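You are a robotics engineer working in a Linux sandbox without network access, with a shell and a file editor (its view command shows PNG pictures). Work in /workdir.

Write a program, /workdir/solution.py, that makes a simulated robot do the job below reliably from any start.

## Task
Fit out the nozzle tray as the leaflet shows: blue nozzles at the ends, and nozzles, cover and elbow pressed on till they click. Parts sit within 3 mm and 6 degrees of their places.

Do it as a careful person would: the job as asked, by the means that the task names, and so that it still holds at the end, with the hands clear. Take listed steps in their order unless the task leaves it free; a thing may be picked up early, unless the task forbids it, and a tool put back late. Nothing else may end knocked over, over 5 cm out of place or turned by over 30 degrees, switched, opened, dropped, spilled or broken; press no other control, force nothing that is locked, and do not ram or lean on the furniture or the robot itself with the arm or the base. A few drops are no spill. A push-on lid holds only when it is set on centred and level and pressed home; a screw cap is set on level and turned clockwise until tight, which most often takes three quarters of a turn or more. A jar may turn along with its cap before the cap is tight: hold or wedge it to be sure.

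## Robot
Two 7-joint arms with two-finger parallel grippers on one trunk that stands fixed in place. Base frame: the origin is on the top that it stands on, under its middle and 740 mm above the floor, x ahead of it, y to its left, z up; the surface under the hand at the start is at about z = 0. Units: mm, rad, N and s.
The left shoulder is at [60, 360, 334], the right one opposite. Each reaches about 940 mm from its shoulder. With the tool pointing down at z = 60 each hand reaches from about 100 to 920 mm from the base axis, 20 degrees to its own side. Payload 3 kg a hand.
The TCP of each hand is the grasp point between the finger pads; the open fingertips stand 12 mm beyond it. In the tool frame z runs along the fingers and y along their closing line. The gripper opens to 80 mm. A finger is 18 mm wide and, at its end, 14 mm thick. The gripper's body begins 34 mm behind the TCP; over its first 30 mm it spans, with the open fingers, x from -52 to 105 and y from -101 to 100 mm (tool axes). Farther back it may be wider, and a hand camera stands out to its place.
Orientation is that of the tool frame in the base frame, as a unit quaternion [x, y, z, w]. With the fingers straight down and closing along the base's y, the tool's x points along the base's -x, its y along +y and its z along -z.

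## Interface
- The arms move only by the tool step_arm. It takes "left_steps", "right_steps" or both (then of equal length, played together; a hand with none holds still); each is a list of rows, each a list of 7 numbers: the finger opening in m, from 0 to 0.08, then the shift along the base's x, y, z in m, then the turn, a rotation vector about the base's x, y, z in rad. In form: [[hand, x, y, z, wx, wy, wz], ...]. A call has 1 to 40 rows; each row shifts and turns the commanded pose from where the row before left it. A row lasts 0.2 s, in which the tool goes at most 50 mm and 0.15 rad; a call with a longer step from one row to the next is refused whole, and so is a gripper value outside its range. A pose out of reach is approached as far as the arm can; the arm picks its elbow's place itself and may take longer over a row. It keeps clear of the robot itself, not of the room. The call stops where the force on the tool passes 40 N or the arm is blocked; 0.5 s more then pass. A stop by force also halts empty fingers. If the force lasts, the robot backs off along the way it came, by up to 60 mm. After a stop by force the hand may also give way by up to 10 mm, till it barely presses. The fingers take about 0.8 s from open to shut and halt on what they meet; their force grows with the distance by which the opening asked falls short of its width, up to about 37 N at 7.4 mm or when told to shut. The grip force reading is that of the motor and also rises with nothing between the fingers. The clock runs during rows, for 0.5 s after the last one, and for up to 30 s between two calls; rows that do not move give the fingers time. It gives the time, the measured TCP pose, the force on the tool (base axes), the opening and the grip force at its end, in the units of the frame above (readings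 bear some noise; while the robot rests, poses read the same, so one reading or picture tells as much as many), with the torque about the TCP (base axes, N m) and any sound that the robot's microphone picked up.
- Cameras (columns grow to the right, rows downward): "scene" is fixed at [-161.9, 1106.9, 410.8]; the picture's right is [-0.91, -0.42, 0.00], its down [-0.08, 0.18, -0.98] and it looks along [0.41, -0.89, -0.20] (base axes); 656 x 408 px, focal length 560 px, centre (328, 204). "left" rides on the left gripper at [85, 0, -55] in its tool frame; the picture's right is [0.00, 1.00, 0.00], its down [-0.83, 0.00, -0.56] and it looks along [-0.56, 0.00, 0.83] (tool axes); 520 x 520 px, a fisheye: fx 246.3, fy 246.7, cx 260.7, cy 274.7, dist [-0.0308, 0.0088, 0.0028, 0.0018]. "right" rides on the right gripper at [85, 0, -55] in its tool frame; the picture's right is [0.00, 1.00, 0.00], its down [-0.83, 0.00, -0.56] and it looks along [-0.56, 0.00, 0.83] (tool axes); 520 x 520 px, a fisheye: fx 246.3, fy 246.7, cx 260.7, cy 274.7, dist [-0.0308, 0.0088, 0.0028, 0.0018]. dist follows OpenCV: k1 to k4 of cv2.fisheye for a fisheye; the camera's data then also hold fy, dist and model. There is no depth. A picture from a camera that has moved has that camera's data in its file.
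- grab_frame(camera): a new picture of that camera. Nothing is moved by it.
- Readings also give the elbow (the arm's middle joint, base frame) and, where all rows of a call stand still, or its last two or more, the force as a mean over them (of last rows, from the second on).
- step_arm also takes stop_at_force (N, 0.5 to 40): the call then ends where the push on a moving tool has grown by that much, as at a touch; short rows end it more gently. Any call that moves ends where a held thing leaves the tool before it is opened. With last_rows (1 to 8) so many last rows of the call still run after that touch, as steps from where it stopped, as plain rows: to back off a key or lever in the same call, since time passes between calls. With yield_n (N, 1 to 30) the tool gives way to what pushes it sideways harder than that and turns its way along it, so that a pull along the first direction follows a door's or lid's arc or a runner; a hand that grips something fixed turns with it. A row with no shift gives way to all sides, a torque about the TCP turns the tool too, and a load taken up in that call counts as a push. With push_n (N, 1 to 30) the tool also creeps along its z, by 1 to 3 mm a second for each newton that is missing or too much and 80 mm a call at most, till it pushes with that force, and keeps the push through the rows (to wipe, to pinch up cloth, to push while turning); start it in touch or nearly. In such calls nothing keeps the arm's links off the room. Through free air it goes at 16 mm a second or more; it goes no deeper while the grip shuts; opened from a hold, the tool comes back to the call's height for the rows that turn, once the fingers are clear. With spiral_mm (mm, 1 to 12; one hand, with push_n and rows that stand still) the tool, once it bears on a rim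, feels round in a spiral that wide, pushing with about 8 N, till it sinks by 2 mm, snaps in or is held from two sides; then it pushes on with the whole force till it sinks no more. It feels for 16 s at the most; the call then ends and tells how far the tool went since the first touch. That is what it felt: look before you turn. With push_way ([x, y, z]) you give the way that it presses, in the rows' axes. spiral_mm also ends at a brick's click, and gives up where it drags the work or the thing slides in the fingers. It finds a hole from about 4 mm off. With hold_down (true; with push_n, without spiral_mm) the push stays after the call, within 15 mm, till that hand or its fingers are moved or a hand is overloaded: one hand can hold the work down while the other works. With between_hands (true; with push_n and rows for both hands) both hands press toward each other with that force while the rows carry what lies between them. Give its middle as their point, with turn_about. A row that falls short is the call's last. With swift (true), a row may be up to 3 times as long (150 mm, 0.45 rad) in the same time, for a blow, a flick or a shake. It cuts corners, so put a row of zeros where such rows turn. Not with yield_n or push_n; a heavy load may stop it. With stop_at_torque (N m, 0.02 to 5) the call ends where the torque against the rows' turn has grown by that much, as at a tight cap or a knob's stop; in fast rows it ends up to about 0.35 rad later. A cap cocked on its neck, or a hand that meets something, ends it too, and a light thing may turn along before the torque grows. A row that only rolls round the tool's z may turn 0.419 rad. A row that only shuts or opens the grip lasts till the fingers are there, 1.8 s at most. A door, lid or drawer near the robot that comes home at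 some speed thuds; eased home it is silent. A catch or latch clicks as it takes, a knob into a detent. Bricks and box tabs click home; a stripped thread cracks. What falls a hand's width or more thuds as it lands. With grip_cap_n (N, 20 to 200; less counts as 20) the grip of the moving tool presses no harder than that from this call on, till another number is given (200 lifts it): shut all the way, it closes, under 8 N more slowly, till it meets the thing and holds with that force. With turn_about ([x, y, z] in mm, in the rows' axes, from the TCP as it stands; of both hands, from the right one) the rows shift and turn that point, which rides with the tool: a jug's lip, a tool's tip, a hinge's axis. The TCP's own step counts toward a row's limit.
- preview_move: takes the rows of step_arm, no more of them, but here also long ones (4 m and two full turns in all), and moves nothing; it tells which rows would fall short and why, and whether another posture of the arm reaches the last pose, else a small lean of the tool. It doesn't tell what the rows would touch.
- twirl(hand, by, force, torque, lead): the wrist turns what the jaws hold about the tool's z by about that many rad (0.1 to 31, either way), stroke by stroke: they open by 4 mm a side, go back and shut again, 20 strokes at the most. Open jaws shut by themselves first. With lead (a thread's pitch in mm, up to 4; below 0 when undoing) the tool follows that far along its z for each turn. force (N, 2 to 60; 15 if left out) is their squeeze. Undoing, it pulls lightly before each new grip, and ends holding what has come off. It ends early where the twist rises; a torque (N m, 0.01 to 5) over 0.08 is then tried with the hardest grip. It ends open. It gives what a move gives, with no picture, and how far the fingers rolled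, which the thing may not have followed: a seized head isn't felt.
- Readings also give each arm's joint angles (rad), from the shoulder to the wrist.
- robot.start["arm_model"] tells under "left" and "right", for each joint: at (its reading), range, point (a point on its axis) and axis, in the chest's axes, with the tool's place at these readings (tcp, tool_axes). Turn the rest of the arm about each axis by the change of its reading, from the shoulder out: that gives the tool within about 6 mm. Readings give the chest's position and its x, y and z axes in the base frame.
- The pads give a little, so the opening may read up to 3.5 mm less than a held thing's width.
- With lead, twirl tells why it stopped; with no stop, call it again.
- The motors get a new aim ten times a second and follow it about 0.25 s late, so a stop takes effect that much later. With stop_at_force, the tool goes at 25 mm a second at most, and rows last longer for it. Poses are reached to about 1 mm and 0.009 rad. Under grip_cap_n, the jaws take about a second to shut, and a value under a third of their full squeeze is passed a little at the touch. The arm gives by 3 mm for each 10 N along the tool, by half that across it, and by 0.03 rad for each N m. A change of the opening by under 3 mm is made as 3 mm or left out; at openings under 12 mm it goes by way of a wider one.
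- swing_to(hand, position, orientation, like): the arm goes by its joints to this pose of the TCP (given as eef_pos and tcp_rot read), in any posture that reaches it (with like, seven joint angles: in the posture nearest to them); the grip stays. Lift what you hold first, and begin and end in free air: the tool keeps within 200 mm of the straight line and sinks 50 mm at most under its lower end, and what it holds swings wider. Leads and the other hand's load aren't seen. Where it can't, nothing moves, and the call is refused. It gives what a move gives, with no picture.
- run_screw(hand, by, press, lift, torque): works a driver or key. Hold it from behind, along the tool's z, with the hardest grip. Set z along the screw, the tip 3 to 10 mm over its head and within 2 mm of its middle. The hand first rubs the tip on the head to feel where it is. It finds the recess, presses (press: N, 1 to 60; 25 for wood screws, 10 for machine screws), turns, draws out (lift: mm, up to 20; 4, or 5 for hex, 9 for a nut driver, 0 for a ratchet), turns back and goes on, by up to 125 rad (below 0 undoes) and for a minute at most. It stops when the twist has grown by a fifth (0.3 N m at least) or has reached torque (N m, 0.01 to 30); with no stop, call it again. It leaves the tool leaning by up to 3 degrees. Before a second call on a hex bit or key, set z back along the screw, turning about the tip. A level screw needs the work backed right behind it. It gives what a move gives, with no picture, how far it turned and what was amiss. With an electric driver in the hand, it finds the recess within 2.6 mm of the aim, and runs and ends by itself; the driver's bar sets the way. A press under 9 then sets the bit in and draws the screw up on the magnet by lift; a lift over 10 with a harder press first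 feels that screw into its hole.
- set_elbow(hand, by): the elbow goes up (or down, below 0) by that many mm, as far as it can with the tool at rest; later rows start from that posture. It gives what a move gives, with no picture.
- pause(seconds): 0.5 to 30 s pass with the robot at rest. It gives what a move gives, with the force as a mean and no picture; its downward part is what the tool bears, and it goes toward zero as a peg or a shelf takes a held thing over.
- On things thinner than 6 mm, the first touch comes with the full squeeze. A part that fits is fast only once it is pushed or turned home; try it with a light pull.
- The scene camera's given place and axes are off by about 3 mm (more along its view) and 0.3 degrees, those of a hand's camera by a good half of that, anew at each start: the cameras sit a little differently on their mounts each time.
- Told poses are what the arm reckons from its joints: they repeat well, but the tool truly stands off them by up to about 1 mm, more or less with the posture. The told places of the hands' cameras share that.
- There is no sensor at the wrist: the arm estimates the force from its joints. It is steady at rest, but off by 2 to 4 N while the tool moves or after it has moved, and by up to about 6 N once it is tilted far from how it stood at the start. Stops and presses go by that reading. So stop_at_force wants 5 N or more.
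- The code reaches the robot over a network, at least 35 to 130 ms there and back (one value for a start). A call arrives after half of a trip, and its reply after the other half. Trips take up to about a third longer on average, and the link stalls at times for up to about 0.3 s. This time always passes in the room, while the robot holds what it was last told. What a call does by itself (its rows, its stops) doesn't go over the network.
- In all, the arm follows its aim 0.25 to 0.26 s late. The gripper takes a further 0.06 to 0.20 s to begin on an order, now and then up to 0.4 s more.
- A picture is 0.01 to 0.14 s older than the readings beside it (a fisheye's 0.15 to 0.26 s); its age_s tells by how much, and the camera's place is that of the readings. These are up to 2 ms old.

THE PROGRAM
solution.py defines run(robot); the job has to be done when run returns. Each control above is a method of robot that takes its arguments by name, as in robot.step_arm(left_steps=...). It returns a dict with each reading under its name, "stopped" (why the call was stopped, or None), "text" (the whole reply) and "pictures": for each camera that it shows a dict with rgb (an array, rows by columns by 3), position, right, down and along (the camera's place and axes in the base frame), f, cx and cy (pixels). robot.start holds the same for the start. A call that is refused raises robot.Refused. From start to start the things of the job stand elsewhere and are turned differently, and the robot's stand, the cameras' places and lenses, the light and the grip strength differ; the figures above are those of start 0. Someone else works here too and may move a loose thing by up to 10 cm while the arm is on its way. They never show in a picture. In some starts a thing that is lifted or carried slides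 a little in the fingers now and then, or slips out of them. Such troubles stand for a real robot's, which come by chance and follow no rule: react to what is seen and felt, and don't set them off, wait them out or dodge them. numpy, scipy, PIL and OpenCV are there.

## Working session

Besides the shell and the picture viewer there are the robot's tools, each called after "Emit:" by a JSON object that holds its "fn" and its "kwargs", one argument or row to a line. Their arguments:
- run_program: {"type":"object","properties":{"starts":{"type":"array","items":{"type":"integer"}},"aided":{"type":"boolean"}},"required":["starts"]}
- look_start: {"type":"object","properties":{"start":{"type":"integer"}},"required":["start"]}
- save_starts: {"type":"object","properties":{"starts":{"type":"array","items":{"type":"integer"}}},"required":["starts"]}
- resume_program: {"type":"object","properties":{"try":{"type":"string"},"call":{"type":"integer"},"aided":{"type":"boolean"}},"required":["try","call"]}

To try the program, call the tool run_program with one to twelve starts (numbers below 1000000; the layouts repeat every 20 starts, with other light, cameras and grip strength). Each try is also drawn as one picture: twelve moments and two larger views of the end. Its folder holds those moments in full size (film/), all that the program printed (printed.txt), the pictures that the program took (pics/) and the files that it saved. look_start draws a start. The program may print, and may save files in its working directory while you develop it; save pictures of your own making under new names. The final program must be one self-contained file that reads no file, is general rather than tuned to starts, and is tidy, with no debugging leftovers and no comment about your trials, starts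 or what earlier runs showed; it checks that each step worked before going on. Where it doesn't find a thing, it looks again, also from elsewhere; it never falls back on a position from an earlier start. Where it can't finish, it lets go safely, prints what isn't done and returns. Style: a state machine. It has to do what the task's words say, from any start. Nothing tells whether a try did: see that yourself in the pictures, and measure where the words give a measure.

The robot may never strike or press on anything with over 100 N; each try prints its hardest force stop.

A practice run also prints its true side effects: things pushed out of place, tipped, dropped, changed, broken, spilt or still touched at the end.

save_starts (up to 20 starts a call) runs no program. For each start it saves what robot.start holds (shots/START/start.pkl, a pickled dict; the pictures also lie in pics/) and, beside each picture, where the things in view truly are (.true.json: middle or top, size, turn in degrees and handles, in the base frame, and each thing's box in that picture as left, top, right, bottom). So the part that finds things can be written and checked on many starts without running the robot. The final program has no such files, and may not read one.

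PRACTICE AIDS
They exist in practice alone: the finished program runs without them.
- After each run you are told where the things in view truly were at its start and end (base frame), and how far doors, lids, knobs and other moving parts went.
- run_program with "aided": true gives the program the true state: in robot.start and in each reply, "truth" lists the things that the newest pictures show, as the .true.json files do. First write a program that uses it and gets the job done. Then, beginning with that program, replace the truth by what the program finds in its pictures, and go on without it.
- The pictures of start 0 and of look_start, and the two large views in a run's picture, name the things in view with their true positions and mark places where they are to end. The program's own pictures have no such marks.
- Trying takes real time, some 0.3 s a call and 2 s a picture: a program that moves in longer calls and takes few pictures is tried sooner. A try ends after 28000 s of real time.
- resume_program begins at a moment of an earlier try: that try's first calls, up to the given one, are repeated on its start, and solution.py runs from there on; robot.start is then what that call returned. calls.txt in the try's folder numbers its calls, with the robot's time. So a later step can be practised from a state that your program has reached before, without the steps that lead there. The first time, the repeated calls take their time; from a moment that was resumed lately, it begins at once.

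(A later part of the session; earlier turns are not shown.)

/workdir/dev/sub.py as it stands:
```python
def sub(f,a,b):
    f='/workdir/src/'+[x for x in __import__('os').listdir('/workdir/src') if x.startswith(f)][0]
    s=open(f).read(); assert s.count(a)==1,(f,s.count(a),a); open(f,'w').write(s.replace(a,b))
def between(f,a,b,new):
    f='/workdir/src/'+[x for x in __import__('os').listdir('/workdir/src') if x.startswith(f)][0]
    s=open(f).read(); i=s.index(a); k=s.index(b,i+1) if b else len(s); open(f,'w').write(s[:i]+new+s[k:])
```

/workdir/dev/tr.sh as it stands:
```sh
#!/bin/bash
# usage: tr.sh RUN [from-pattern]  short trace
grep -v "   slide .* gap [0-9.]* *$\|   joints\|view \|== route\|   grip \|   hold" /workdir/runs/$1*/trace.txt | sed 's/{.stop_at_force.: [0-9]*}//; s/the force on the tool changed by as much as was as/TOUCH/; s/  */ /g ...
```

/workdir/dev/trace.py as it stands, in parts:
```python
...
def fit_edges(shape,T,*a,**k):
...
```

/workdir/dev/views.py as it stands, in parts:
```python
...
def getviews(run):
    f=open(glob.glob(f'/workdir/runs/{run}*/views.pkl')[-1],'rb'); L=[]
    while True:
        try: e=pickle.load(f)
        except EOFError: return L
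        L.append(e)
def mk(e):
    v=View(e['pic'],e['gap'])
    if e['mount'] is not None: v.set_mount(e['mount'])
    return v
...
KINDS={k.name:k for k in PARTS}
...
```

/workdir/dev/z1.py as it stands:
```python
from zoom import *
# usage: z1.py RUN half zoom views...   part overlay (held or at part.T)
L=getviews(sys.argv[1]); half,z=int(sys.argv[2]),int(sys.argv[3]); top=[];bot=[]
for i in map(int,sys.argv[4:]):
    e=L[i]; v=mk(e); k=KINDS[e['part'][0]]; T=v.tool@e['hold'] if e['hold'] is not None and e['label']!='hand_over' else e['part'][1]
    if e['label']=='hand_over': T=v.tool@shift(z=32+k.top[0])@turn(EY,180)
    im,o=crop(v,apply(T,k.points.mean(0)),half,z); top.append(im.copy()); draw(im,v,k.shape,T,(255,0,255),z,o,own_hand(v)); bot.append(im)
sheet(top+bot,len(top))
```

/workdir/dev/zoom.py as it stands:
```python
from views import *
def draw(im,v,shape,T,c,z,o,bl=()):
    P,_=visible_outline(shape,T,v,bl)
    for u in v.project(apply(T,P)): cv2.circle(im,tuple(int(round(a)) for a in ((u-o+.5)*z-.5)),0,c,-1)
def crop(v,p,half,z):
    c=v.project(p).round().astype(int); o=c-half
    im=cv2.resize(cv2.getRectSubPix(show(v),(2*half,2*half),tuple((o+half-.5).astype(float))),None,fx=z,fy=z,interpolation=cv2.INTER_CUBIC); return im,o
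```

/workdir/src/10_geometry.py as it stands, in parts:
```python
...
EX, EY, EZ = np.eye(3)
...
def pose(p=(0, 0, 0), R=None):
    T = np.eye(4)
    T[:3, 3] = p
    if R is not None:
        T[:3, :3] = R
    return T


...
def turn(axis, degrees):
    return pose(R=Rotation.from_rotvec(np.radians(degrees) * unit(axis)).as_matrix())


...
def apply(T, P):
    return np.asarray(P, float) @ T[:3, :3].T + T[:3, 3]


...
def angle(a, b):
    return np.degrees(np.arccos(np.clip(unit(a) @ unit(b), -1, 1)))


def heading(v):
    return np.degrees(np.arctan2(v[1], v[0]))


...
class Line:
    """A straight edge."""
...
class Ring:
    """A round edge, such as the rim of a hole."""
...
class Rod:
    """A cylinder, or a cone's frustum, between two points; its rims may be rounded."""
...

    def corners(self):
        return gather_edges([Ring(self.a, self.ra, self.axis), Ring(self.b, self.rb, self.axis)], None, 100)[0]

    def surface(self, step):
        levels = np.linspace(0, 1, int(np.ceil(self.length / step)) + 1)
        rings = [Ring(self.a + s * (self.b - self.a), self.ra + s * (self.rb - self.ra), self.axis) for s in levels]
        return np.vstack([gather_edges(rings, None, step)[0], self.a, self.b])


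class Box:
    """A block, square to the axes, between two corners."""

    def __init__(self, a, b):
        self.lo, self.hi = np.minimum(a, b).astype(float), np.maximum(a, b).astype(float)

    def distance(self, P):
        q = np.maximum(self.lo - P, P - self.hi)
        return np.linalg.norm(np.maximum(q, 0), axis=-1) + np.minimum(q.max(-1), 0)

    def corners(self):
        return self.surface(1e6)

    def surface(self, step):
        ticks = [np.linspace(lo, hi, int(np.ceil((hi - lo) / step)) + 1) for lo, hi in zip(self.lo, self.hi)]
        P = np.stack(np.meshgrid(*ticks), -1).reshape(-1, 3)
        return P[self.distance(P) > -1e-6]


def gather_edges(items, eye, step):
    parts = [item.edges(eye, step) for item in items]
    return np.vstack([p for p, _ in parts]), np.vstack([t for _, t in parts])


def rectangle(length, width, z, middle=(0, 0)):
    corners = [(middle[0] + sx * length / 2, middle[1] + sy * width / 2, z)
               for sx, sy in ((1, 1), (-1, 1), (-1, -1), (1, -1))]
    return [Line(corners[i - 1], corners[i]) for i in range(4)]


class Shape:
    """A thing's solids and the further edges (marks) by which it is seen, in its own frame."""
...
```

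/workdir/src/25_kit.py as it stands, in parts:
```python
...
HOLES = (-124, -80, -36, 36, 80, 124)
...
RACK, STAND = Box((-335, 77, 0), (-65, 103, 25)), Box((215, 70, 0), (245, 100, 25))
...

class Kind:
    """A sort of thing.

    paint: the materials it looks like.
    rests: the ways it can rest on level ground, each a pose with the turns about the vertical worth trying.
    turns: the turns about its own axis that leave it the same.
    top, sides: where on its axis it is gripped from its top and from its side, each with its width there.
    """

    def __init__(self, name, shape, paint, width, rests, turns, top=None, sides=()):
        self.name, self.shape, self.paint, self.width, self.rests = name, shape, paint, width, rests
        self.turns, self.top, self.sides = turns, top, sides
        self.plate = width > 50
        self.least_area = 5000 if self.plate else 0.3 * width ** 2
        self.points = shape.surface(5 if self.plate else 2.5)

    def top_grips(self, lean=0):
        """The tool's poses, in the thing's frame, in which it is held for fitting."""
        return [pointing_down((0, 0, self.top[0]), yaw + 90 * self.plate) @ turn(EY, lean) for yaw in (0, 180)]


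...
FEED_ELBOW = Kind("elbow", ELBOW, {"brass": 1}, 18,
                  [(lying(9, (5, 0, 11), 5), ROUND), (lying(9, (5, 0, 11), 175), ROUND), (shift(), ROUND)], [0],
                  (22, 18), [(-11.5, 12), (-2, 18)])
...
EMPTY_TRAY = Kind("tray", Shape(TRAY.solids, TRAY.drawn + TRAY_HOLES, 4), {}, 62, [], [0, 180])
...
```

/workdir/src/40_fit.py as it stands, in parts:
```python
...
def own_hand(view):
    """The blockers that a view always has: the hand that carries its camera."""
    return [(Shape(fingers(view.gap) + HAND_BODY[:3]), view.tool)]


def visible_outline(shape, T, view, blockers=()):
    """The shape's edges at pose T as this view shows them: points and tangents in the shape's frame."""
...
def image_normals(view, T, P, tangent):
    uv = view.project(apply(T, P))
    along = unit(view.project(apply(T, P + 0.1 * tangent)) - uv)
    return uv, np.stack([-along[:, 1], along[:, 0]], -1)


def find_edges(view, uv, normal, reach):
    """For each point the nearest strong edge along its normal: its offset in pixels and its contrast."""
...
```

View /workdir/v/a.png

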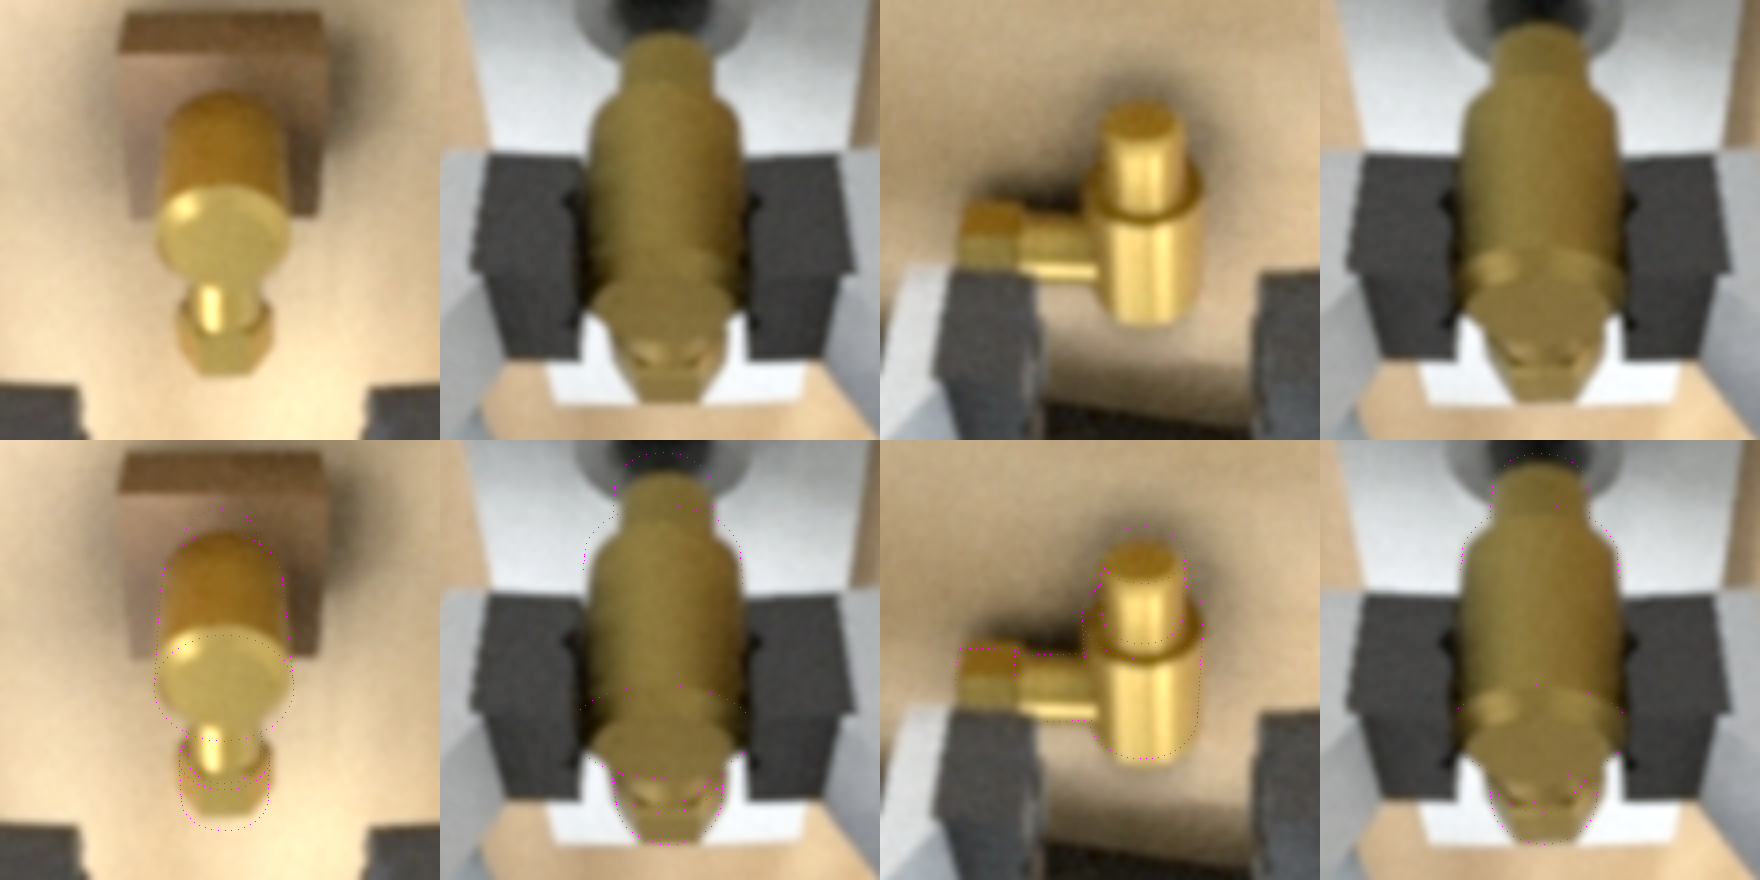

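```bash
cd /workdir/dev && cat > /tmp/ed.py <<'E'
from sub import *
sub('10_','''class Box:''','''class Nut(Rod):
    """A level six-sided prism with a flat on top; its radius is that of the flats."""

    def spokes(self, first):
        return np.array([turn(self.axis, first + 60 * i)[:3, 2] for i in range(6)])

    def distance(self, P):
        h = (P - self.a) @ self.axis
        return np.maximum(((P - self.a) @ self.spokes(0).T).max(-1) - self.ra, np.maximum(-h, h - self.length))

    def edges(self, eye, step):
        rim = self.spokes(30) * self.ra / np.cos(np.pi / 6)
        lines = [Line(end + rim[i - 1], end + rim[i]) for end in (self.a, self.b) for i in range(6)]
        return gather_edges(lines + [Line(self.a + r, self.b + r) for r in rim], eye, step)


class Box:''')
E
PYTHONPATH=. python /tmp/ed.py
cat > telbow.py <<'E'
from zoom import *
def model(p):
    return Shape([Rod((0,0,0),(0,0,p['h']-p['c']),p['r'],fillet=p['f0']),Rod((0,0,p['h']-p['c']),(0,0,p['h']),p['r'],p['r']-p['c2']),
      Rod((0,0,-12),(0,0,4),p['rs'],fillet=p['fs']),Rod((0,0,p['zs']),(p['x0']+1,0,p['zs']),p['rn']),Nut((p['x0'],0,p['zs']),(p['x1'],0,p['zs']),p['af'])],step=1)
P0=dict(h=24,c=1.7,c2=1.7,r=9,f0=0.0,rs=5.9,fs=1.2,zs=16,x0=20,x1=29,rn=5.2,af=6.1)
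data=[]
for run in ('031_start22','031_start23'):
    L=getviews(run)
    for i,e in enumerate(L):
        if e['part'] and e['part'][0]=='elbow' and e['label'] in('approach','present','hand_over','check'):
            v=mk(e); k=FEED_ELBOW
            T=v.tool@e['hold'] if e['hold'] is not None and e['label']!='hand_over' else e['part'][1]
            if e['label']=='hand_over': continue
            t=[t for t in e['truth'] if 'elbow' in t['name']]
            if not t or np.linalg.norm(apply(T,(10,0,6))-t[0]['centre'])>12: continue
            bl=own_hand(v)+[(Shape([RACK,STAND]),e['kit'])]+[(KINDS[n].shape,U) for n,U in e['fitted']]
            data.append([run[-2:],i,e['label'],v,T,bl,t[0]])
def fitall(p,upd=False):
    m=model(p); s=[]
    for d in data:
        f=fit_edges(m,d[4],[(d[3],d[5])],(2,2,2,4,4,4),reaches=(4,3,2,1.5,1.5) if upd else (2,1.5))
        P,t=visible_outline(m,f.T,d[3],d[5]); uv,n=image_normals(d[3],f.T,P,t); o,c=find_edges(d[3],uv,n,1.5)
        s.append(np.mean(np.exp(-o**2/.5)*np.clip(c/.15,0,1)))
        if upd: d[4]=f.T; print(d[:3],round(f.support,2),(apply(f.T,(10,0,6))-d[6]['centre']).round(1),round(angle(f.T[:3,2],EZ),1),d[6]['tilt'],round(heading(f.T[:3,0]),1),d[6]['yaw'])
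    return np.mean(s)
if __name__=='__main__':
  for d in data:
    d[4]=pose(d[6]['centre']-apply(d[4],(10,0,6)))@d[4]
  p=dict(P0); fitall(p,True); best=fitall(p); print(best)
  for st in (.4,.2,.2):
    for k in p:
        for sg in (1,-1):
            q=dict(p); q[k]=round(q[k]+sg*st,2)
            if q[k]<0: continue
            s=fitall(q)
            if s>best+5e-4: p,best=q,s; break
    print(best,p); fitall(p,True) if st==.4 else 0; best=fitall(p)
  fitall(p,True); pickle.dump((p,[(d[0],d[1],d[4]) for d in data]),open('/tmp/elbow.pkl','wb'))
E
time python telbow.py
```

```text
['22', 14, 'approach'] 0.68 [-0.5  1.  -1.9] 0.8 0 -90.0 -90.0
['22', 15, 'present'] 0.46 [-0.4 -0.5 -1.4] 4.4 1 -91.8 -89.0
['22', 16, 'present'] 0.68 [-0.2 -1.3 -1. ] 0.9 1 -90.2 -90.0
['22', 17, 'present'] 0.68 [-0.6 -0.7 -1.3] 0.5 0 -89.8 -89.0
['22', 18, 'present'] 0.49 [-0.4 -0.1 -0.8] 3.7 2 -91.4 -89.0
['22', 22, 'approach'] 0.75 [-0.7 -1.5 -0.9] 91.2 90 106.5 107.0
['22', 24, 'present'] 0.62 [-0.8 -1.5 -1.8] 1.1 1 -88.7 -89.0
['22', 25, 'present'] 0.67 [-0.9 -0.6 -1.9] 1.6 1 -89.8 -90.0
['22', 26, 'present'] 0.52 [-0.5  1.2  0.2] 7.2 12 -87.8 -87.0
['22', 27, 'present'] 0.62 [-0.8 -0.2 -0.4] 5.7 6 -92.7 -93.0
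['22', 28, 'present'] 0.65 [-0.   1.   0.3] 4.0 6 -91.6 -93.0
['22', 29, 'present'] 0.41 [-0.3  1.3  1.2] 2.2 6 -89.6 -94.0
['22', 30, 'check'] 0.75 [-0.6 -0.1 -1.1] 1.1 0 -91.7 -92.0
['23', 12, 'approach'] 0.81 [ 0.6  1.3 -0.2] 92.5 90 -84.4 -85.0
['23', 14, 'present'] 0.71 [ 0.6 -1.9 -0.8] 0.8 1 -90.9 -91.0
['23', 15, 'present'] 0.68 [ 0.8 -1.6 -1. ] 2.1 2 -90.8 -91.0
['23', 16, 'check'] 0.26 [ 1.1 -1.8 -1.9] 2.0 71 -92.0 -103.0
0.5238778284150626
0.5965052415474851 {'h': 24.4, 'c': 2.1, 'c2': 1.7, 'r': 9, 'f0': 0.0, 'rs': 5.9, 'fs': 1.6, 'zs': 15.6, 'x0': 20.4, 'x1': 29, 'rn': 5.2, 'af': 6.5}
['22', 14, 'approach'] 0.75 [-0.4  0.6 -2.7] 1.2 0 -90.1 -90.0
['22', 15, 'present'] 0.51 [-0.5 -0.6 -1.6] 5.0 1 -92.1 -89.0
['22', 16, 'present'] 0.7 [-0.2 -1.7 -1.6] 1.3 1 -89.8 -90.0
['22', 17, 'present'] 0.81 [-0.5 -1.  -1.8] 0.8 0 -89.3 -89.0
['22', 18, 'present'] 0.53 [-0.5  0.  -0.9] 3.9 2 -91.6 -89.0
['22', 22, 'approach'] 0.77 [-1.2 -1.6 -1.2] 90.3 90 106.9 107.0
['22', 24, 'present'] 0.76 [-0.7 -1.9 -2.4] 1.8 1 -88.6 -89.0
['22', 25, 'present'] 0.77 [-0.9 -1.  -2.5] 2.2 1 -89.6 -90.0
['22', 26, 'present'] 0.73 [-0.5  0.4 -1.1] 10.8 12 -86.0 -87.0
['22', 27, 'present'] 0.83 [-1.1 -0.6 -1.1] 6.7 6 -93.6 -93.0
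['22', 28, 'present'] 0.88 [-0.6 -0.5 -1.5] 6.3 6 -93.4 -93.0
['22', 29, 'present'] 0.72 [-0.4  0.9  0.9] 5.0 6 -92.6 -94.0
['22', 30, 'check'] 0.79 [-0.7 -0.6 -1.9] 1.4 0 -91.8 -92.0
['23', 12, 'approach'] 0.85 [-0.3  1.3 -0.9] 90.0 90 -84.9 -85.0
['23', 14, 'present'] 0.88 [ 0.6 -2.5 -1.5] 1.2 1 -91.2 -91.0
['23', 15, 'present'] 0.83 [ 0.8 -2.1 -1.8] 2.9 2 -90.9 -91.0
['23', 16, 'check'] 0.3 [ 1.1 -3.3 -3. ] 2.1 71 -91.6 -103.0
0.6438007388509971 {'h': 24.4, 'c': 2.3, 'c2': 1.7, 'r': 9, 'f0': 0.0, 'rs': 5.9, 'fs': 1.8, 'zs': 15.6, 'x0': 20.4, 'x1': 28.8, 'rn': 5.4, 'af': 6.5}
0.6463182636777518 {'h': 24.4, 'c': 2.3, 'c2': 1.7, 'r': 9, 'f0': 0.0, 'rs': 5.9, 'fs': 1.8, 'zs': 15.6, 'x0': 20.4, 'x1': 28.8, 'rn': 5.6, 'af': 6.5}
['22', 14, 'approach'] 0.77 [-0.3  0.4 -2.7] 1.2 0 -90.1 -90.0
['22', 15, 'present'] 0.49 [-0.5 -0.2 -1.3] 5.3 1 -92.1 -89.0
['22', 16, 'present'] 0.73 [-0.2 -1.6 -1.4] 1.4 1 -89.7 -90.0
['22', 17, 'present'] 0.81 [-0.5 -0.9 -1.7] 0.9 0 -89.2 -89.0
['22', 18, 'present'] 0.52 [-0.5  0.4 -0.6] 4.2 2 -91.7 -89.0
['22', 22, 'approach'] 0.82 [-1.  -1.6 -1. ] 89.7 90 106.9 107.0
['22', 24, 'present'] 0.77 [-0.7 -1.6 -2.2] 2.1 1 -88.6 -89.0
['22', 25, 'present'] 0.78 [-0.8 -0.8 -2.3] 2.4 1 -89.5 -90.0
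['22', 26, 'present'] 0.84 [-0.8 -0.5 -2.4] 12.7 12 -87.4 -87.0
['22', 27, 'present'] 0.83 [-1.1 -0.4 -1. ] 6.9 6 -93.6 -93.0
['22', 28, 'present'] 0.87 [-0.6 -0.4 -1.5] 6.8 6 -93.4 -93.0
['22', 29, 'present'] 0.81 [-0.8  0.3 -0. ] 6.8 6 -94.4 -94.0
['22', 30, 'check'] 0.8 [-0.7 -0.8 -1.9] 1.3 0 -91.8 -92.0
['23', 12, 'approach'] 0.87 [-0.3  1.3 -0.9] 89.5 90 -84.8 -85.0
['23', 14, 'present'] 0.88 [ 0.6 -2.3 -1.4] 1.4 1 -91.2 -91.0
['23', 15, 'present'] 0.82 [ 0.8 -1.9 -1.7] 3.2 2 -90.9 -91.0
['23', 16, 'check'] 0.36 [ 1.  -4.4 -3.7] 3.3 71 -91.7 -103.0
real	1m56.615s
user	1m54.934s
sys	0m0.116s
```

```bash
cd /workdir/dev && cat > /tmp/ed.py <<'E'
from sub import *
between('25_','ELBOW = Shape(','LINER = Shape','''ELBOW = Shape([Rod((0, 0, 0), (0, 0, 21.8), 8.9), Rod((0, 0, 21.8), (0, 0, 24), 8.9, 7.2),
               Rod((0, 0, -12), (0, 0, 4), 5.85, fillet=1.8), Rod((0, 0, 15.5), (21, 0, 15.5), 5.5),
               Nut((20.2, 0, 15.5), (28.8, 0, 15.5), 6.4)], step=1)
''')
E
PYTHONPATH=. python /tmp/ed.py; python z1.py 031_start22 130 3 7 9
```

```text
(no output)
```

View /workdir/v/a.png

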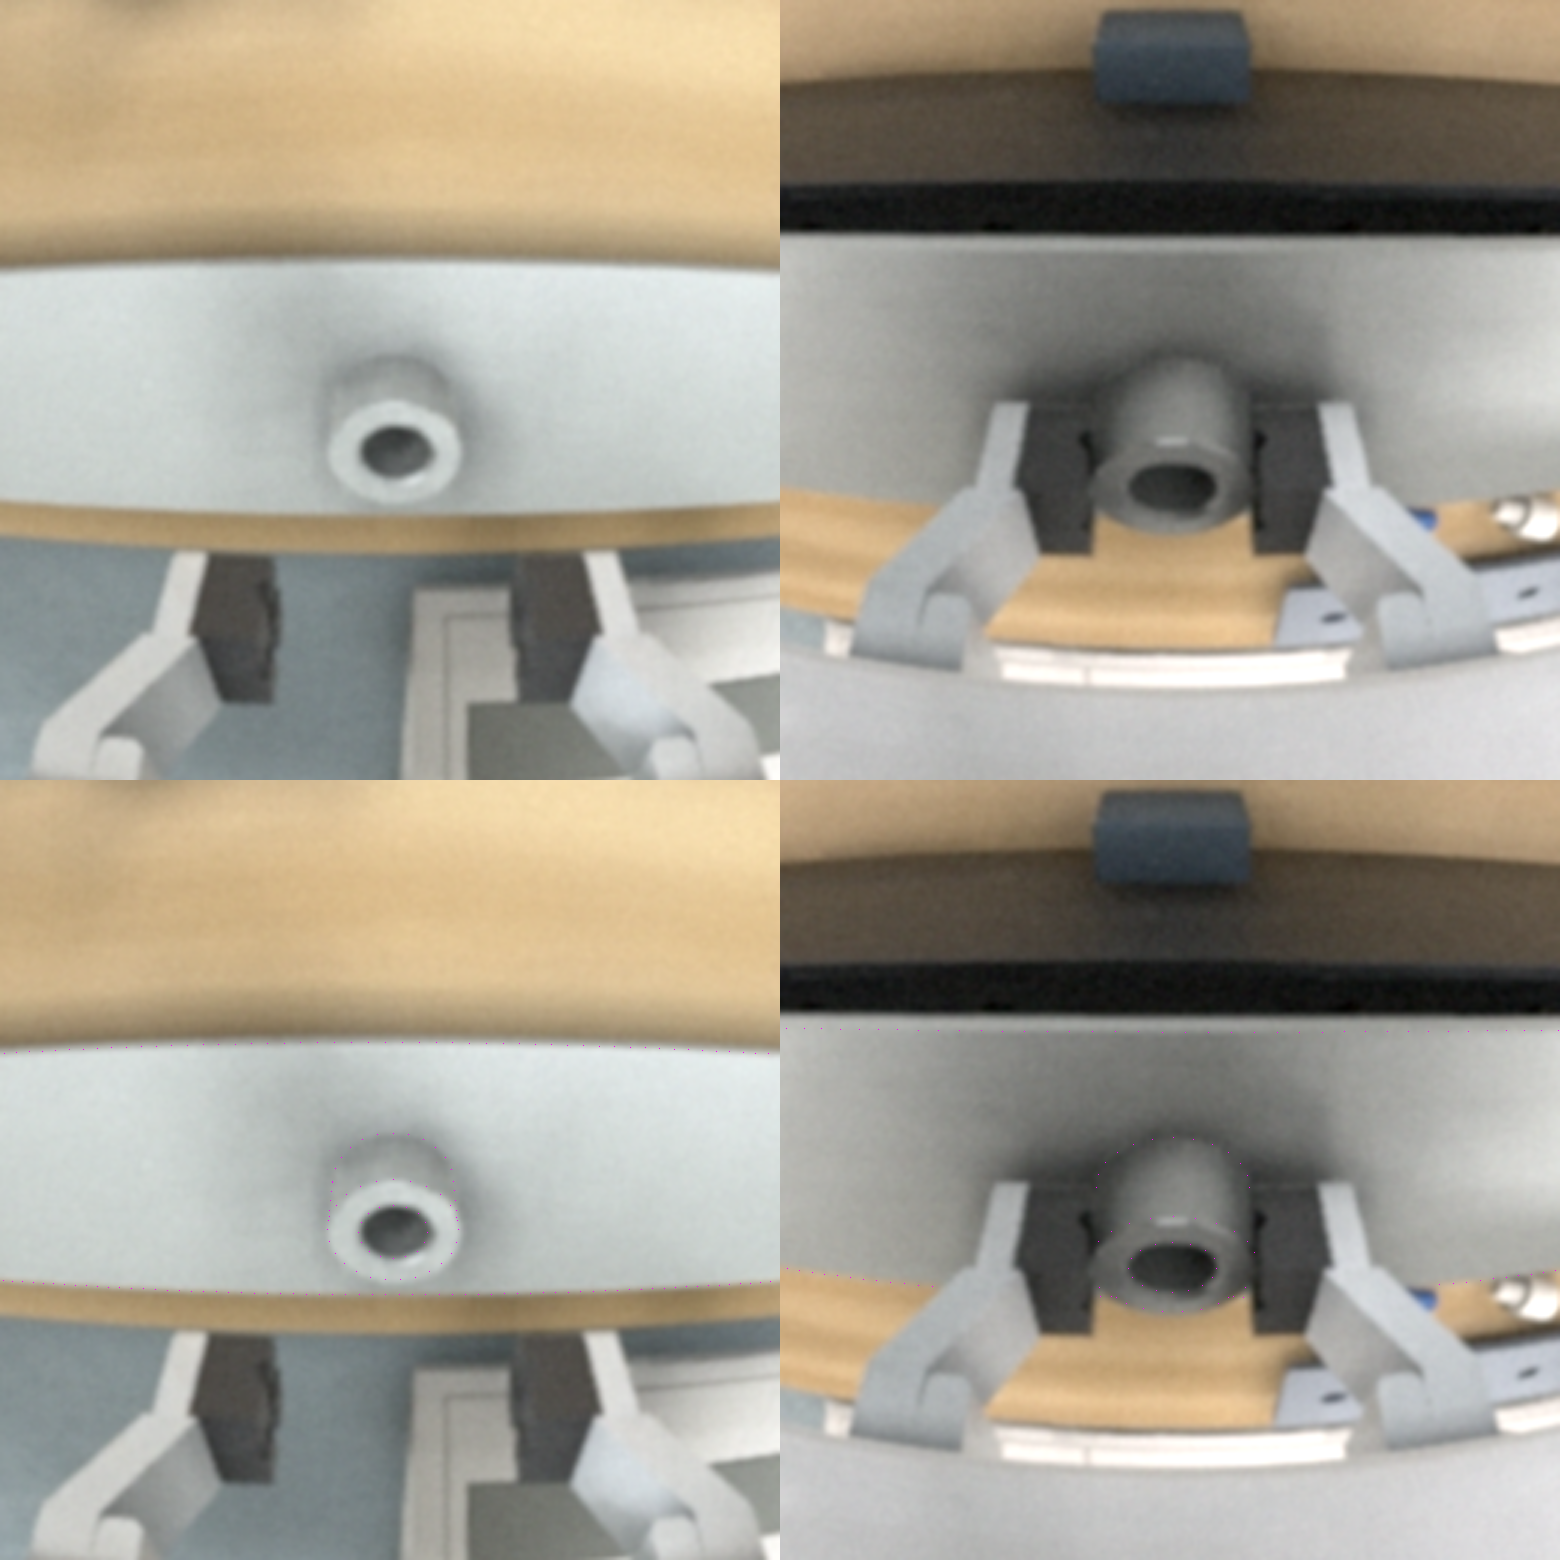

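```bash
cd /workdir/dev && cat > /tmp/ed.py <<'E'
from sub import *
sub('10_','''    def corners(self):
        return self.surface(1e6)
''','''    def edges(self, eye, step):
        """The contour of a flat block: on each side its lower edge if that side faces the eye, else its upper one."""
        lines = rectangle(*(self.hi - self.lo)[:2], self.hi[2], (self.lo + self.hi)[:2] / 2)
        for line in lines:
            if np.cross(line.b - line.a, EZ) @ (eye - line.a) > 0:
                line.a[2] = line.b[2] = self.lo[2]
        return gather_edges(lines, eye, step)

    def corners(self):
        return self.surface(1e6)
''')
between('25_','LINER = Shape','\n\nclass Kind','''LINER_PLATE, COVER_PLATE = Box((-146, -27, -4), (146, 27, 0)), Box((-150, -31, -4), (150, 31, 0))
LINER = Shape([LINER_PLATE, Rod((0, 0, 0), (0, 0, 16), 6.8)], [LINER_PLATE] + [Ring((x, 0, 0), 5) for x in HOLES], 3)
COVER = Shape([COVER_PLATE, Box((-146, -27.5, -10), (146, 27.5, -4)), Rod((0, 0, 0), (0, 0, 15), 12)],
              [COVER_PLATE, Ring((0, 0, 15), 6.3)], 3)
''')
E
PYTHONPATH=. python /tmp/ed.py
cat > tplate.py <<'E'
from zoom import *
for run in sys.argv[1:]:
    L=getviews(run)
    for i,e in enumerate(L):
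        if e['part'] and e['label'] in('approach','present','check'):
            v=mk(e); k=KINDS[e['part'][0]]; out=[]
            fitted=[(KINDS[n],U) for n,U in e['fitted']]
            base=own_hand(v)+[(Shape([RACK,STAND]),e['kit']),(EMPTY_TRAY.shape,e['tray'])]
            jobs=[]
            if k.plate:
                T=v.tool@e['hold'] if e['hold'] is not None else e['part'][1]
                jobs.append((k,T,base+[(a.shape,U) for a,U in fitted],(1.5,1.5,1.5,2,2,3)))
            elif e['label']=='present' and i%2:
                b,U=[(a,U) for a,U in fitted if a.plate][-1]
                jobs.append((b,U,base+[(a.shape,W) for a,W in fitted if a is not b]+[(k.shape,v.tool@e['hold'])],(2,2,.7,.15,.15,1)))
            for k,T,bl,sg in jobs:
                f=fit_edges(k.shape,T,[(v,bl)],sg); t=[t for t in e['truth'] if k.name in t['name']][0]
                c=apply(f.T,(k.points.min(0)+k.points.max(0))/2)
                print(run,i,e['side'][0],e['label'],k.name,round(f.support,2),(c-t['centre']).round(1),round(angle(f.T[:3,2],EZ),1),t['tilt'],round(heading(f.T[:3,0]),1),t['yaw'])
E
python tplate.py 031_start22 029_start28 | head -50
```

```text
031_start22 7 r approach cover 0.86 [ 0.8 -1.7 -1.4] 1.7 0 90.0 -90.0
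031_start22 8 r present cover 0.93 [-0.  -1.  -0.5] 0.9 0 89.9 -90.0
031_start22 9 r present cover 0.92 [-0.8 -0.9 -0.6] 0.7 0 89.9 -90.0
031_start22 10 r present cover 0.52 [-3.6  0.5  0. ] 2.6 1 89.7 -89.0
031_start22 11 r present cover 0.91 [-1.1 -0.6 -0.6] 1.8 2 90.3 -90.0
031_start22 12 r check cover 0.95 [ 0.1 -1.7 -0.9] 0.2 0 90.0 -90.0
031_start22 15 l present cover 0.81 [-0.9 -0.1 -1.2] 0.0 0 -89.8 -90.0
031_start22 17 l present cover 0.81 [-0.3  1.1 -1.4] 0.1 0 -89.9 -90.0
031_start22 25 l present cover 0.82 [-0.5  1.  -1.5] 0.1 0 -89.9 -90.0
031_start22 27 l present cover 0.73 [-0.2  0.4 -1.1] 0.1 0 -89.9 -90.0
031_start22 29 l present cover 0.7 [-1.6  0.1 -1.2] 0.1 0 -89.9 -90.0
029_start28 7 l approach liner 0.93 [-0.4  0.3 -0.4] 0.2 0 90.1 -90.0
029_start28 8 l present liner 0.79 [-1.   0.4 -0.4] 0.3 0 -89.6 90.0
029_start28 9 l present liner 0.86 [ 0.2  0.3 -1. ] 0.3 0 -89.7 90.0
029_start28 10 l check liner 0.95 [-1.   0.2 -0.5] 0.1 0 -89.7 90.0
029_start28 13 r present liner 0.97 [ 0.5 -0.8 -0.3] 0.0 0 -90.0 90.0
029_start28 19 r present liner 0.94 [ 0.3 -1.5 -0.1] 0.0 0 -89.9 90.0
029_start28 25 r present liner 0.87 [ 0.8 -1.2  0.3] 0.1 0 -89.7 90.0
029_start28 27 r present liner 0.94 [ 0.8 -1.5 -0.2] 0.1 0 -89.6 90.0
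029_start28 29 r present liner 0.94 [ 0.9 -1.4 -0.2] 0.1 0 -89.6 90.0
029_start28 31 r present liner 0.91 [ 0.8 -1.4 -0.1] 0.1 0 -89.6 90.0
029_start28 33 r present liner 0.95 [ 0.7 -1.3 -0.6] 0.1 0 -89.6 90.0
```

```bash
cd /workdir && dev/tr.sh 031_start23 | cut -c1-170 | grep -v "^== choose\|^== recover" | sed -n '/elbow/,$p' | head -60
```

```text
== inspect [elbow] t=83.2 call=39
 swing left [-2.6 1.2 2.1 2.6 -0.9 1.5 0.1] -> [-0.7 -0.5 -0. 2.7 -0. 1. -0.7] err [0.1 -0.1 -0.1]
 part [386.6 -415.4 18.6] up=False sc=0.77 grip right cost 4.3 w12 o24 at [407.9 -407.2 27. ] yaw -174 lean 0 room 3.9 cpu 1.0
== approach [elbow] t=100.0 call=43
 fit approach elbow sup 0.69 at [394.3 -409.4 18.9] d [-0.2 -0.1 0.3] ERR [-0.7 1.1 -0.8] tilt 93.0/90 yaw -84.4/-85.0
== pick [elbow] t=105.2 call=45
 feel right at [405.7 -407.7 28. ] goal [405.6 -408.3 27.3] F [0.2, -0.2, -0.3] gap 24.0 
== hand_over [elbow] t=112.3 call=49
 swing left [-0.7 -0.5 -0. 2.7 -0. 1. -0.7] -> [-1.5 0.7 2.1 2.7 0.1 0.4 -2.6] err [-0. 0.3 -0.3]
 fit hand_over elbow sup 0.72 at [410. -50.9 136.2] d [0.3 0.2 -0.2] ERR [1. -1.5 -1.6] tilt 42.1/42 yaw 177.9/177.0
 feel left at [410.7 -35.9 153.1] goal [410.1 -36.1 152.5] F [-0.6, -2.2, 2.5] gap 34.0 
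 swing right [-0.3 -0.6 0.9 2.6 0.6 1. -1.4] -> [0.6 -0.4 0. 2.6 0. 0.9 -0.9] err [0. 0.1 -0.1]
 swing left [0.2 -0.1 0.7 2.3 0. 0.9 -2.3] -> [0.6 -0. 0.3 2.3 0. 0.9 -2.3] err [0.1 -0.3 0.1]
== present [elbow] t=146.7 call=65
 fit find_in_hand elbow sup 0.50 at [251.7 -145.9 99.2] d [-0.3 -0.1 0.3] ERR [0.7 -0.9 -1.8] tilt 0.4/1 yaw -90.6/-91.0
 fit find_in_hand elbow sup 0.71 at [251.7 -149.6 97.5] d [-0.3 -0.9 -0.5] ERR [0.7 -4.4 -3.1] tilt 2.0/1 yaw -90.6/-91.0
 fit find_base cover sup 0.76 at [251.5 -111. 61. ] d [-0.3 -0.7 -1. ] ERR [1.5 0. -1.5] tilt 0.0/0 yaw -90.1/90.0
 fit find_in_hand elbow sup 0.65 at [250.9 -111.1 96.5] d [0. -0. -0.] ERR [1. -4. -3.4] tilt 0.2/2 yaw -90.0/-91.0
 fit find_in_hand elbow sup 0.63 at [250.9 -111.3 96.4] d [-0. -0.3 -0.2] ERR [0.9 -4.3 -3.6] tilt 0.2/2 yaw -90.1/-91.0
 fit find_base cover sup 0.82 at [251.1 -111. 61. ] d [-0.4 -1.1 -1. ] ERR [1.1 -0. -1.5] tilt 0.0/0 yaw -90.1/90.0
== insert [elbow] t=151.8 call=69
 feel left at [251. -107.9 109.4] goal [251.1 -107.5 99.3] F [1.1, -1.8, 0.7] gap 17.1 TOUCH 
 push left at [251.2 -107.7 109.4] goal [251.1 -107.5 107.4] F [0.3, -0.6, 5.7] gap 17.1 
 push left at [251.2 -108.1 109.3] goal [251.1 -107.5 105.4] F [-0.2, 0.5, 10.0] gap 17.1 
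 push left at [251.2 -108.4 109.2] goal [251.1 -107.5 103.4] F [0.9, -0.3, 13.8] gap 17.1 
 push left at [251.1 -109.1 109.2] goal [251.1 -107.5 101.4] F [0.5, -0.8, 14.9] gap 17.1 
 push left at [251.2 -110.5 108.2] goal [251.1 -107.5 99.4] F [0.0, -3.2, 17.4] gap 17.1 
 push left at [251.2 -111.5 107.6] goal [251.1 -107.5 97.4] F [-0.2, -6.1, 18.9] gap 17.1 
 push left at [251.4 -111.8 106.1] goal [251.1 -107.5 95.4] F [0.0, -7.0, 20.4] gap 17.1 
 push left at [251.5 -112.7 104.8] goal [251.1 -107.5 93.4] F [0.5, -7.6, 21.0] gap 17.1 
 push left at [251.4 -113. 104.2] goal [251.1 -107.5 91.4] F [-0.3, -7.0, 24.1] gap 17.2 
 push left at [251.3 -112.1 104.3] goal [251.1 -107.5 97.5] F [0.7, -7.8, 12.7] gap 17.2 
== press [elbow] t=169.0 call=83
 feel left at [250.9 -111.5 109.4] goal [251.1 -111.1 109. ] F [1.1, -2.4, 0.5] gap 0.0 
 push left at [251.7 -111.5 108.9] goal [251.1 -111.1 107. ] F [1.1, -0.9, 4.7] gap 0.0 
 push left at [251.7 -111.5 108.9] goal [251.1 -111.1 107.3] F [1.2, -0.8, 4.9] gap 0.0 
 push left at [251.7 -111.5 108.9] goal [251.1 -111.1 107.3] F [1.2, -0.9, 4.9] gap 0.0 
== check [elbow] t=176.9 call=89
 fit check elbow sup 0.25 at [253. -112.5 76.3] d [-0. 0.5 0.2] ERR [0.2 1.4 4.2] tilt 0.9/71 yaw -89.7/-103.0
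 !! Trouble it does not sit in its seat
 part [251.1 -117.1 86.5] up=True sc=0.77 grip right cost 4.3 w12 o24 at [405.6 -408.3 27.3] yaw -174 lean 0 room 5.3 cpu 0.0
== search [elbow] t=181.0 call=93
 part [251.1 -117.1 86.5] up=True sc=0.77 grip right cost 4.3 w12 o24 at [405.6 -408.3 27.3] yaw -174 lean 0 room 5.3 cpu 0.0
== search [elbow] t=184.3 call=95
 part [251.1 -117.1 86.5] up=True sc=0.77 grip right cost 4.3 w12 o24 at [405.6 -408.3 27.3] yaw -174 lean 0 room 5.3 cpu 0.0
== search [elbow] t=190.3 call=97
 part [251.1 -117.1 86.5] up=True sc=0.77 grip right cost 4.3 w12 o24 at [405.6 -408.3 27.3] yaw -174 lean 0 room 5.3 cpu 0.0
== search [elbow] t=199.3 call=100
 part [251.1 -117.1 86.5] up=True sc=0.77 grip right cost 4.3 w12 o24 at [405.6 -408.3 27.3] yaw -174 lean 0 room 5.3 cpu 0.0
== search [elbow] t=207.5 call=103
 part [251.1 -117.1 86.5] up=True sc=0.77 grip right cost 4.3 w12 o24 at [405.6 -408.3 27.3] yaw -174 lean 0 room 5.3 cpu 0.0
== search [elbow] t=212.9 call=106
 part [251.1 -117.1 86.5] up=True sc=0.77 grip right cost 4.3 w12 o24 at [405.6 -408.3 27.3] yaw -174 lean 0 room 5.3 cpu 0.0
== search [elbow] t=219.5 call=109
 part [251.1 -117.1 86.5] up=True sc=0.77 grip right cost 4.3 w12 o24 at [405.6 -408.3 27.3] yaw -174 lean 0 room 5.3 cpu 0.0
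== search [elbow] t=229.0 call=112
 part [251.1 -117.1 86.5] up=True sc=0.77 grip right cost 4.3 w12 o24 at [405.6 -408.3 27.3] yaw -174 lean 0 room 5.3 cpu 0.0
== search [elbow] t=237.0 call=115
 part [251.1 -117.1 86.5] up=True sc=0.77 grip right cost 4.3 w12 o24 at [405.6 -408.3 27.3] yaw -174 lean 0 room 5.3 cpu 0.0
== search [elbow] t=244.1 call=118
```

```bash
cd /workdir && grep -n "push \|feel \|^== [ip]" runs/031_start22/trace.txt | cut -c1-190 | sed 's/{.stop_at_force.: 8}//; s/the force on the tool changed by as much as was as/TOUCH/'| sed -n '8,100p'
```

```text
50:   push right  at [ 252.1 -109.3   83.1] goal [ 251.8 -109.1   83.2] F [-0.5, -0.5, 3.8] gap 23.2  the force on the tool passed its limit at 40 N (th 
55:== present [cover] t=66.2 call=28
70:== insert [cover] t=74.8 call=33
71:   feel right  at [ 250.8 -110.    78.9] goal [ 252.  -110.4   76.1] F [0.4, -3.4, 1.3] gap 23.2  TOUCH 
72:   push right  at [ 250.6 -109.9   78.7] goal [ 251.  -109.2   76.6] F [-0.8, -5.7, 3.4] gap 23.2   
73:   push right  at [ 250.8 -110.7   77.3] goal [ 251.  -109.2   74.6] F [-1.4, -6.9, 10.8] gap 23.2 snap  
74:   push right  at [ 250.7 -110.7   77.4] goal [ 251.  -109.2   76.6] F [1.4, -8.2, 3.2] gap 23.2   
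77:== press [cover] t=81.5 call=39
79:   feel right  at [ 249.1 -109.5   89.7] goal [ 249.3 -110.2   85.7] F [0.7, 0.9, 0.6] gap 0.0  TOUCH 
80:   push right  at [ 249.3 -109.6   89.6] goal [ 249.2 -110.1   87.7] F [-1.6, -2.5, 10.5] gap 0.0   
81:   push right  at [ 249.4 -109.6   89.6] goal [ 249.2 -110.1   85.7] F [-5.0, -3.2, 20.6] gap 0.0   
82:   push right  at [ 248.5 -109.4   90.5] goal [ 249.2 -110.1   90.7] F [-0.6, -0.2, 1.2] gap 0.0   
90:== inspect [elbow] t=90.0 call=47
99:== pick [elbow] t=108.1 call=52
101:   feel left  at [ 333.9 -337.8   45.4] goal [ 334.1 -338.1   45.4] F [0.1, -2.0, -0.6] gap 29.9   
105:== present [elbow] t=115.0 call=56
118:== insert [elbow] t=119.0 call=60
120:   feel left  at [ 249.8 -109.6  108.8] goal [ 249.6 -109.5   97.3] F [-0.7, -1.5, 0.2] gap 16.8  TOUCH 
125:== present [elbow] t=124.1 call=63
138:== insert [elbow] t=126.8 call=67
140:   feel left  at [ 250.  -105.   109.7] goal [ 249.7 -104.5  100. ] F [-1.0, -2.3, 0.5] gap 16.8  TOUCH 
141:   push left  at [ 250.1 -105.1  109.7] goal [ 249.7 -104.5  107.7] F [-1.5, -0.8, 5.7] gap 16.8   
142:   push left  at [ 249.9 -105.4  109.7] goal [ 249.7 -104.5  105.7] F [-2.2, 0.6, 10.4] gap 16.8   
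143:   push left  at [ 249.9 -105.9  109.5] goal [ 249.7 -104.5  103.7] F [-2.5, -0.7, 14.7] gap 16.8   
144:   push left  at [ 250.2 -107.1  109. ] goal [ 249.7 -104.5  101.7] F [-2.7, -2.1, 16.5] gap 16.8   
145:   push left  at [ 250.  -108.4  108.5] goal [ 249.7 -104.5   99.7] F [-3.2, -3.4, 21.3] gap 16.8   
146:   push left  at [ 249.9 -108.8  108.3] goal [ 249.7 -104.5   97.7] F [-3.6, -4.9, 22.7] gap 16.8   
147:   push left  at [ 250.2 -110.2  107.3] goal [ 249.7 -104.5   95.7] F [-3.9, -7.5, 24.7] gap 16.8   
148:   push left  at [ 249.9 -108.4  107.2] goal [ 249.7 -104.5  101.9] F [-1.3, -7.3, 10.3] gap 16.8   
151:== press [elbow] t=141.6 call=79
153:   feel left  at [ 249.3 -109.2  109.7] goal [ 249.5 -108.8  109.3] F [-0.9, -2.7, -0.3] gap 0.0   
154:   push left  at [ 249.4 -109.1  107.6] goal [ 249.5 -108.8  107.3] F [-1.2, -2.5, -0.1] gap 0.0   
155:   push left  at [ 249.4 -109.   107.6] goal [ 249.5 -108.8  107.3] F [-1.2, -2.5, -0.1] gap 0.0   
156:   push left  at [ 249.4 -109.   107.6] goal [ 249.5 -108.8  107.3] F [-1.2, -2.6, -0.1] gap 0.0   
173:== inspect [elbow] t=156.5 call=91
182:== pick [elbow] t=176.0 call=96
184:   feel right  at [ 362.9 -167.6   24.8] goal [ 362.4 -167.5   24.8] F [2.0, 0.3, 1.6] gap 24.2   
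196:   feel left  at [411.2 -34.7 153.9] goal [411.3 -35.1 153.5] F [-1.4, -1.0, 0.6] gap 34.3   
207:== present [elbow] t=217.3 call=116
220:== insert [elbow] t=222.3 call=120
222:   feel left  at [ 250.2 -107.   108.1] goal [ 249.6 -106.8   98.3] F [-1.2, -0.7, -0.1] gap 16.8  TOUCH 
223:   push left  at [ 250.2 -107.   108.1] goal [ 249.6 -106.8  106.1] F [-2.1, 0.9, 5.0] gap 16.8   
224:   push left  at [ 250.1 -107.3  108. ] goal [ 249.6 -106.8  104.1] F [-2.8, 2.2, 9.7] gap 16.8   
225:   push left  at [ 250.2 -107.8  107.9] goal [ 249.6 -106.8  102.1] F [-2.8, 0.5, 13.3] gap 16.8   
226:   push left  at [ 250.1 -108.9  107.8] goal [ 249.6 -106.8  100.1] F [-3.2, 0.2, 15.7] gap 16.8   
227:   push left  at [ 249.9 -110.1  107.2] goal [ 249.6 -106.8   98.1] F [-3.5, -2.8, 18.9] gap 16.8   
228:   push left  at [ 250.1 -111.4  106.6] goal [ 249.6 -106.8   96.1] F [-3.5, -4.3, 22.0] gap 16.8   
229:   push left  at [ 250.1 -112.3  106. ] goal [ 249.6 -106.8   94.1] F [-3.4, -6.9, 23.2] gap 16.8   
230:   push left  at [ 250.1 -111.9  106. ] goal [ 249.6 -106.8   99.8] F [-1.5, -9.6, 9.9] gap 16.8   
235:== present [elbow] t=235.3 call=131
248:== insert [elbow] t=238.4 call=135
250:   feel left  at [ 250.5 -107.9  106.9] goal [ 250.1 -107.6   94.3] F [-1.0, -2.7, 1.0] gap 16.8  TOUCH 
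255:== present [elbow] t=243.0 call=138
268:== insert [elbow] t=245.8 call=142
270:   feel left  at [ 249.6 -111.2   96.4] goal [ 249.3 -110.8   93.7] F [-1.0, 0.7, 5.7] gap 16.8   
271:   push left  at [ 249.7 -111.3   96.1] goal [ 249.3 -110.8   91.7] F [-1.7, 2.2, 9.6] gap 16.8   
272:   push left  at [ 249.7 -111.1   94.8] goal [ 249.3 -110.8   89.7] F [-2.2, 5.2, 12.9] gap 16.8 snap  
273:   push left  at [ 249.7 -111.    94.7] goal [ 249.3 -110.8   92.4] F [-0.2, 1.6, 5.4] gap 16.8   
276:== press [elbow] t=256.3 call=149
278:   feel left  at [ 249.6 -109.4  113.3] goal [ 249.4 -108.8  109.3] F [-2.1, -2.2, 0.6] gap 0.0  TOUCH 
279:   push left  at [ 249.6 -109.5  113.3] goal [ 249.5 -108.8  111.3] F [-2.7, -0.3, 5.4] gap 0.0   
280:   push left  at [ 249.6 -109.5  113.3] goal [ 249.5 -108.8  109.3] F [-3.7, 1.7, 10.5] gap 0.0   
281:   push left  at [ 249.7 -109.5  113.3] goal [ 249.5 -108.8  107.3] F [-4.5, 3.8, 15.8] gap 0.0   
282:   push left  at [ 249.7 -109.5  113.3] goal [ 249.5 -108.8  110.9] F [-3.4, 1.0, 8.1] gap 0.0   
```

```bash
cd /workdir && sed -n '43,52p' runs/031_start22/trace.txt | cut -c1-220; sed -n 20,32p runs/031_start22/calls.txt
```

```text
   hold [ 1.9 -0.  16.1] change [ 1.8 -0.  -0.1] [ 0. -2.  0.]
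   fit find_base nozzle tray sup 0.78 at [ 250.1 -110.3   -0.1] d [ 0.4 -0.5 -0.1] ERR [ 0.1 -0.3 -0.1] tilt 0.0/0 yaw -90.1/-90.0
== slip_in [cover] t=57.2 call=23
   joints right [ 252. -109.   79.] yaw -0 lean 2 [ 0.4 -0.   0.6  3.   0.2  0.2  0.8]
== insert [cover] t=62.3 call=24
   feel right {'stop_at_force': 8} at [ 251.4 -109.6   82.8] goal [ 252.5 -110.3   76.9] F [1.1, -7.2, 4.9] gap 23.2  the force on the tool changed by as much as was as 
   push right  at [ 251.8 -109.1   83.2] goal [ 250.6 -107.9   79.7] F [1.1, 1.1, 0.5] gap 23.2  the force on the tool passed its limit at 53 N (th 
   push right  at [ 252.1 -109.3   83.1] goal [ 251.8 -109.1   83.2] F [-0.5, -0.5, 3.8] gap 23.2  the force on the tool passed its limit at 40 N (th 
   !! Trouble it has landed 5 mm above its seat
== recover [cover] t=64.8 call=27
20 54.8 s step_arm
21 54.8 s grab_frame
22 57.2 s step_arm
23 57.3 s grab_frame
24 62.3 s step_arm
25 63.2 s step_arm
26 64.2 s step_arm
27 64.8 s step_arm
28 66.2 s step_arm
29 67.4 s step_arm
30 67.4 s grab_frame
31 69.8 s step_arm
32 69.9 s grab_frame
```

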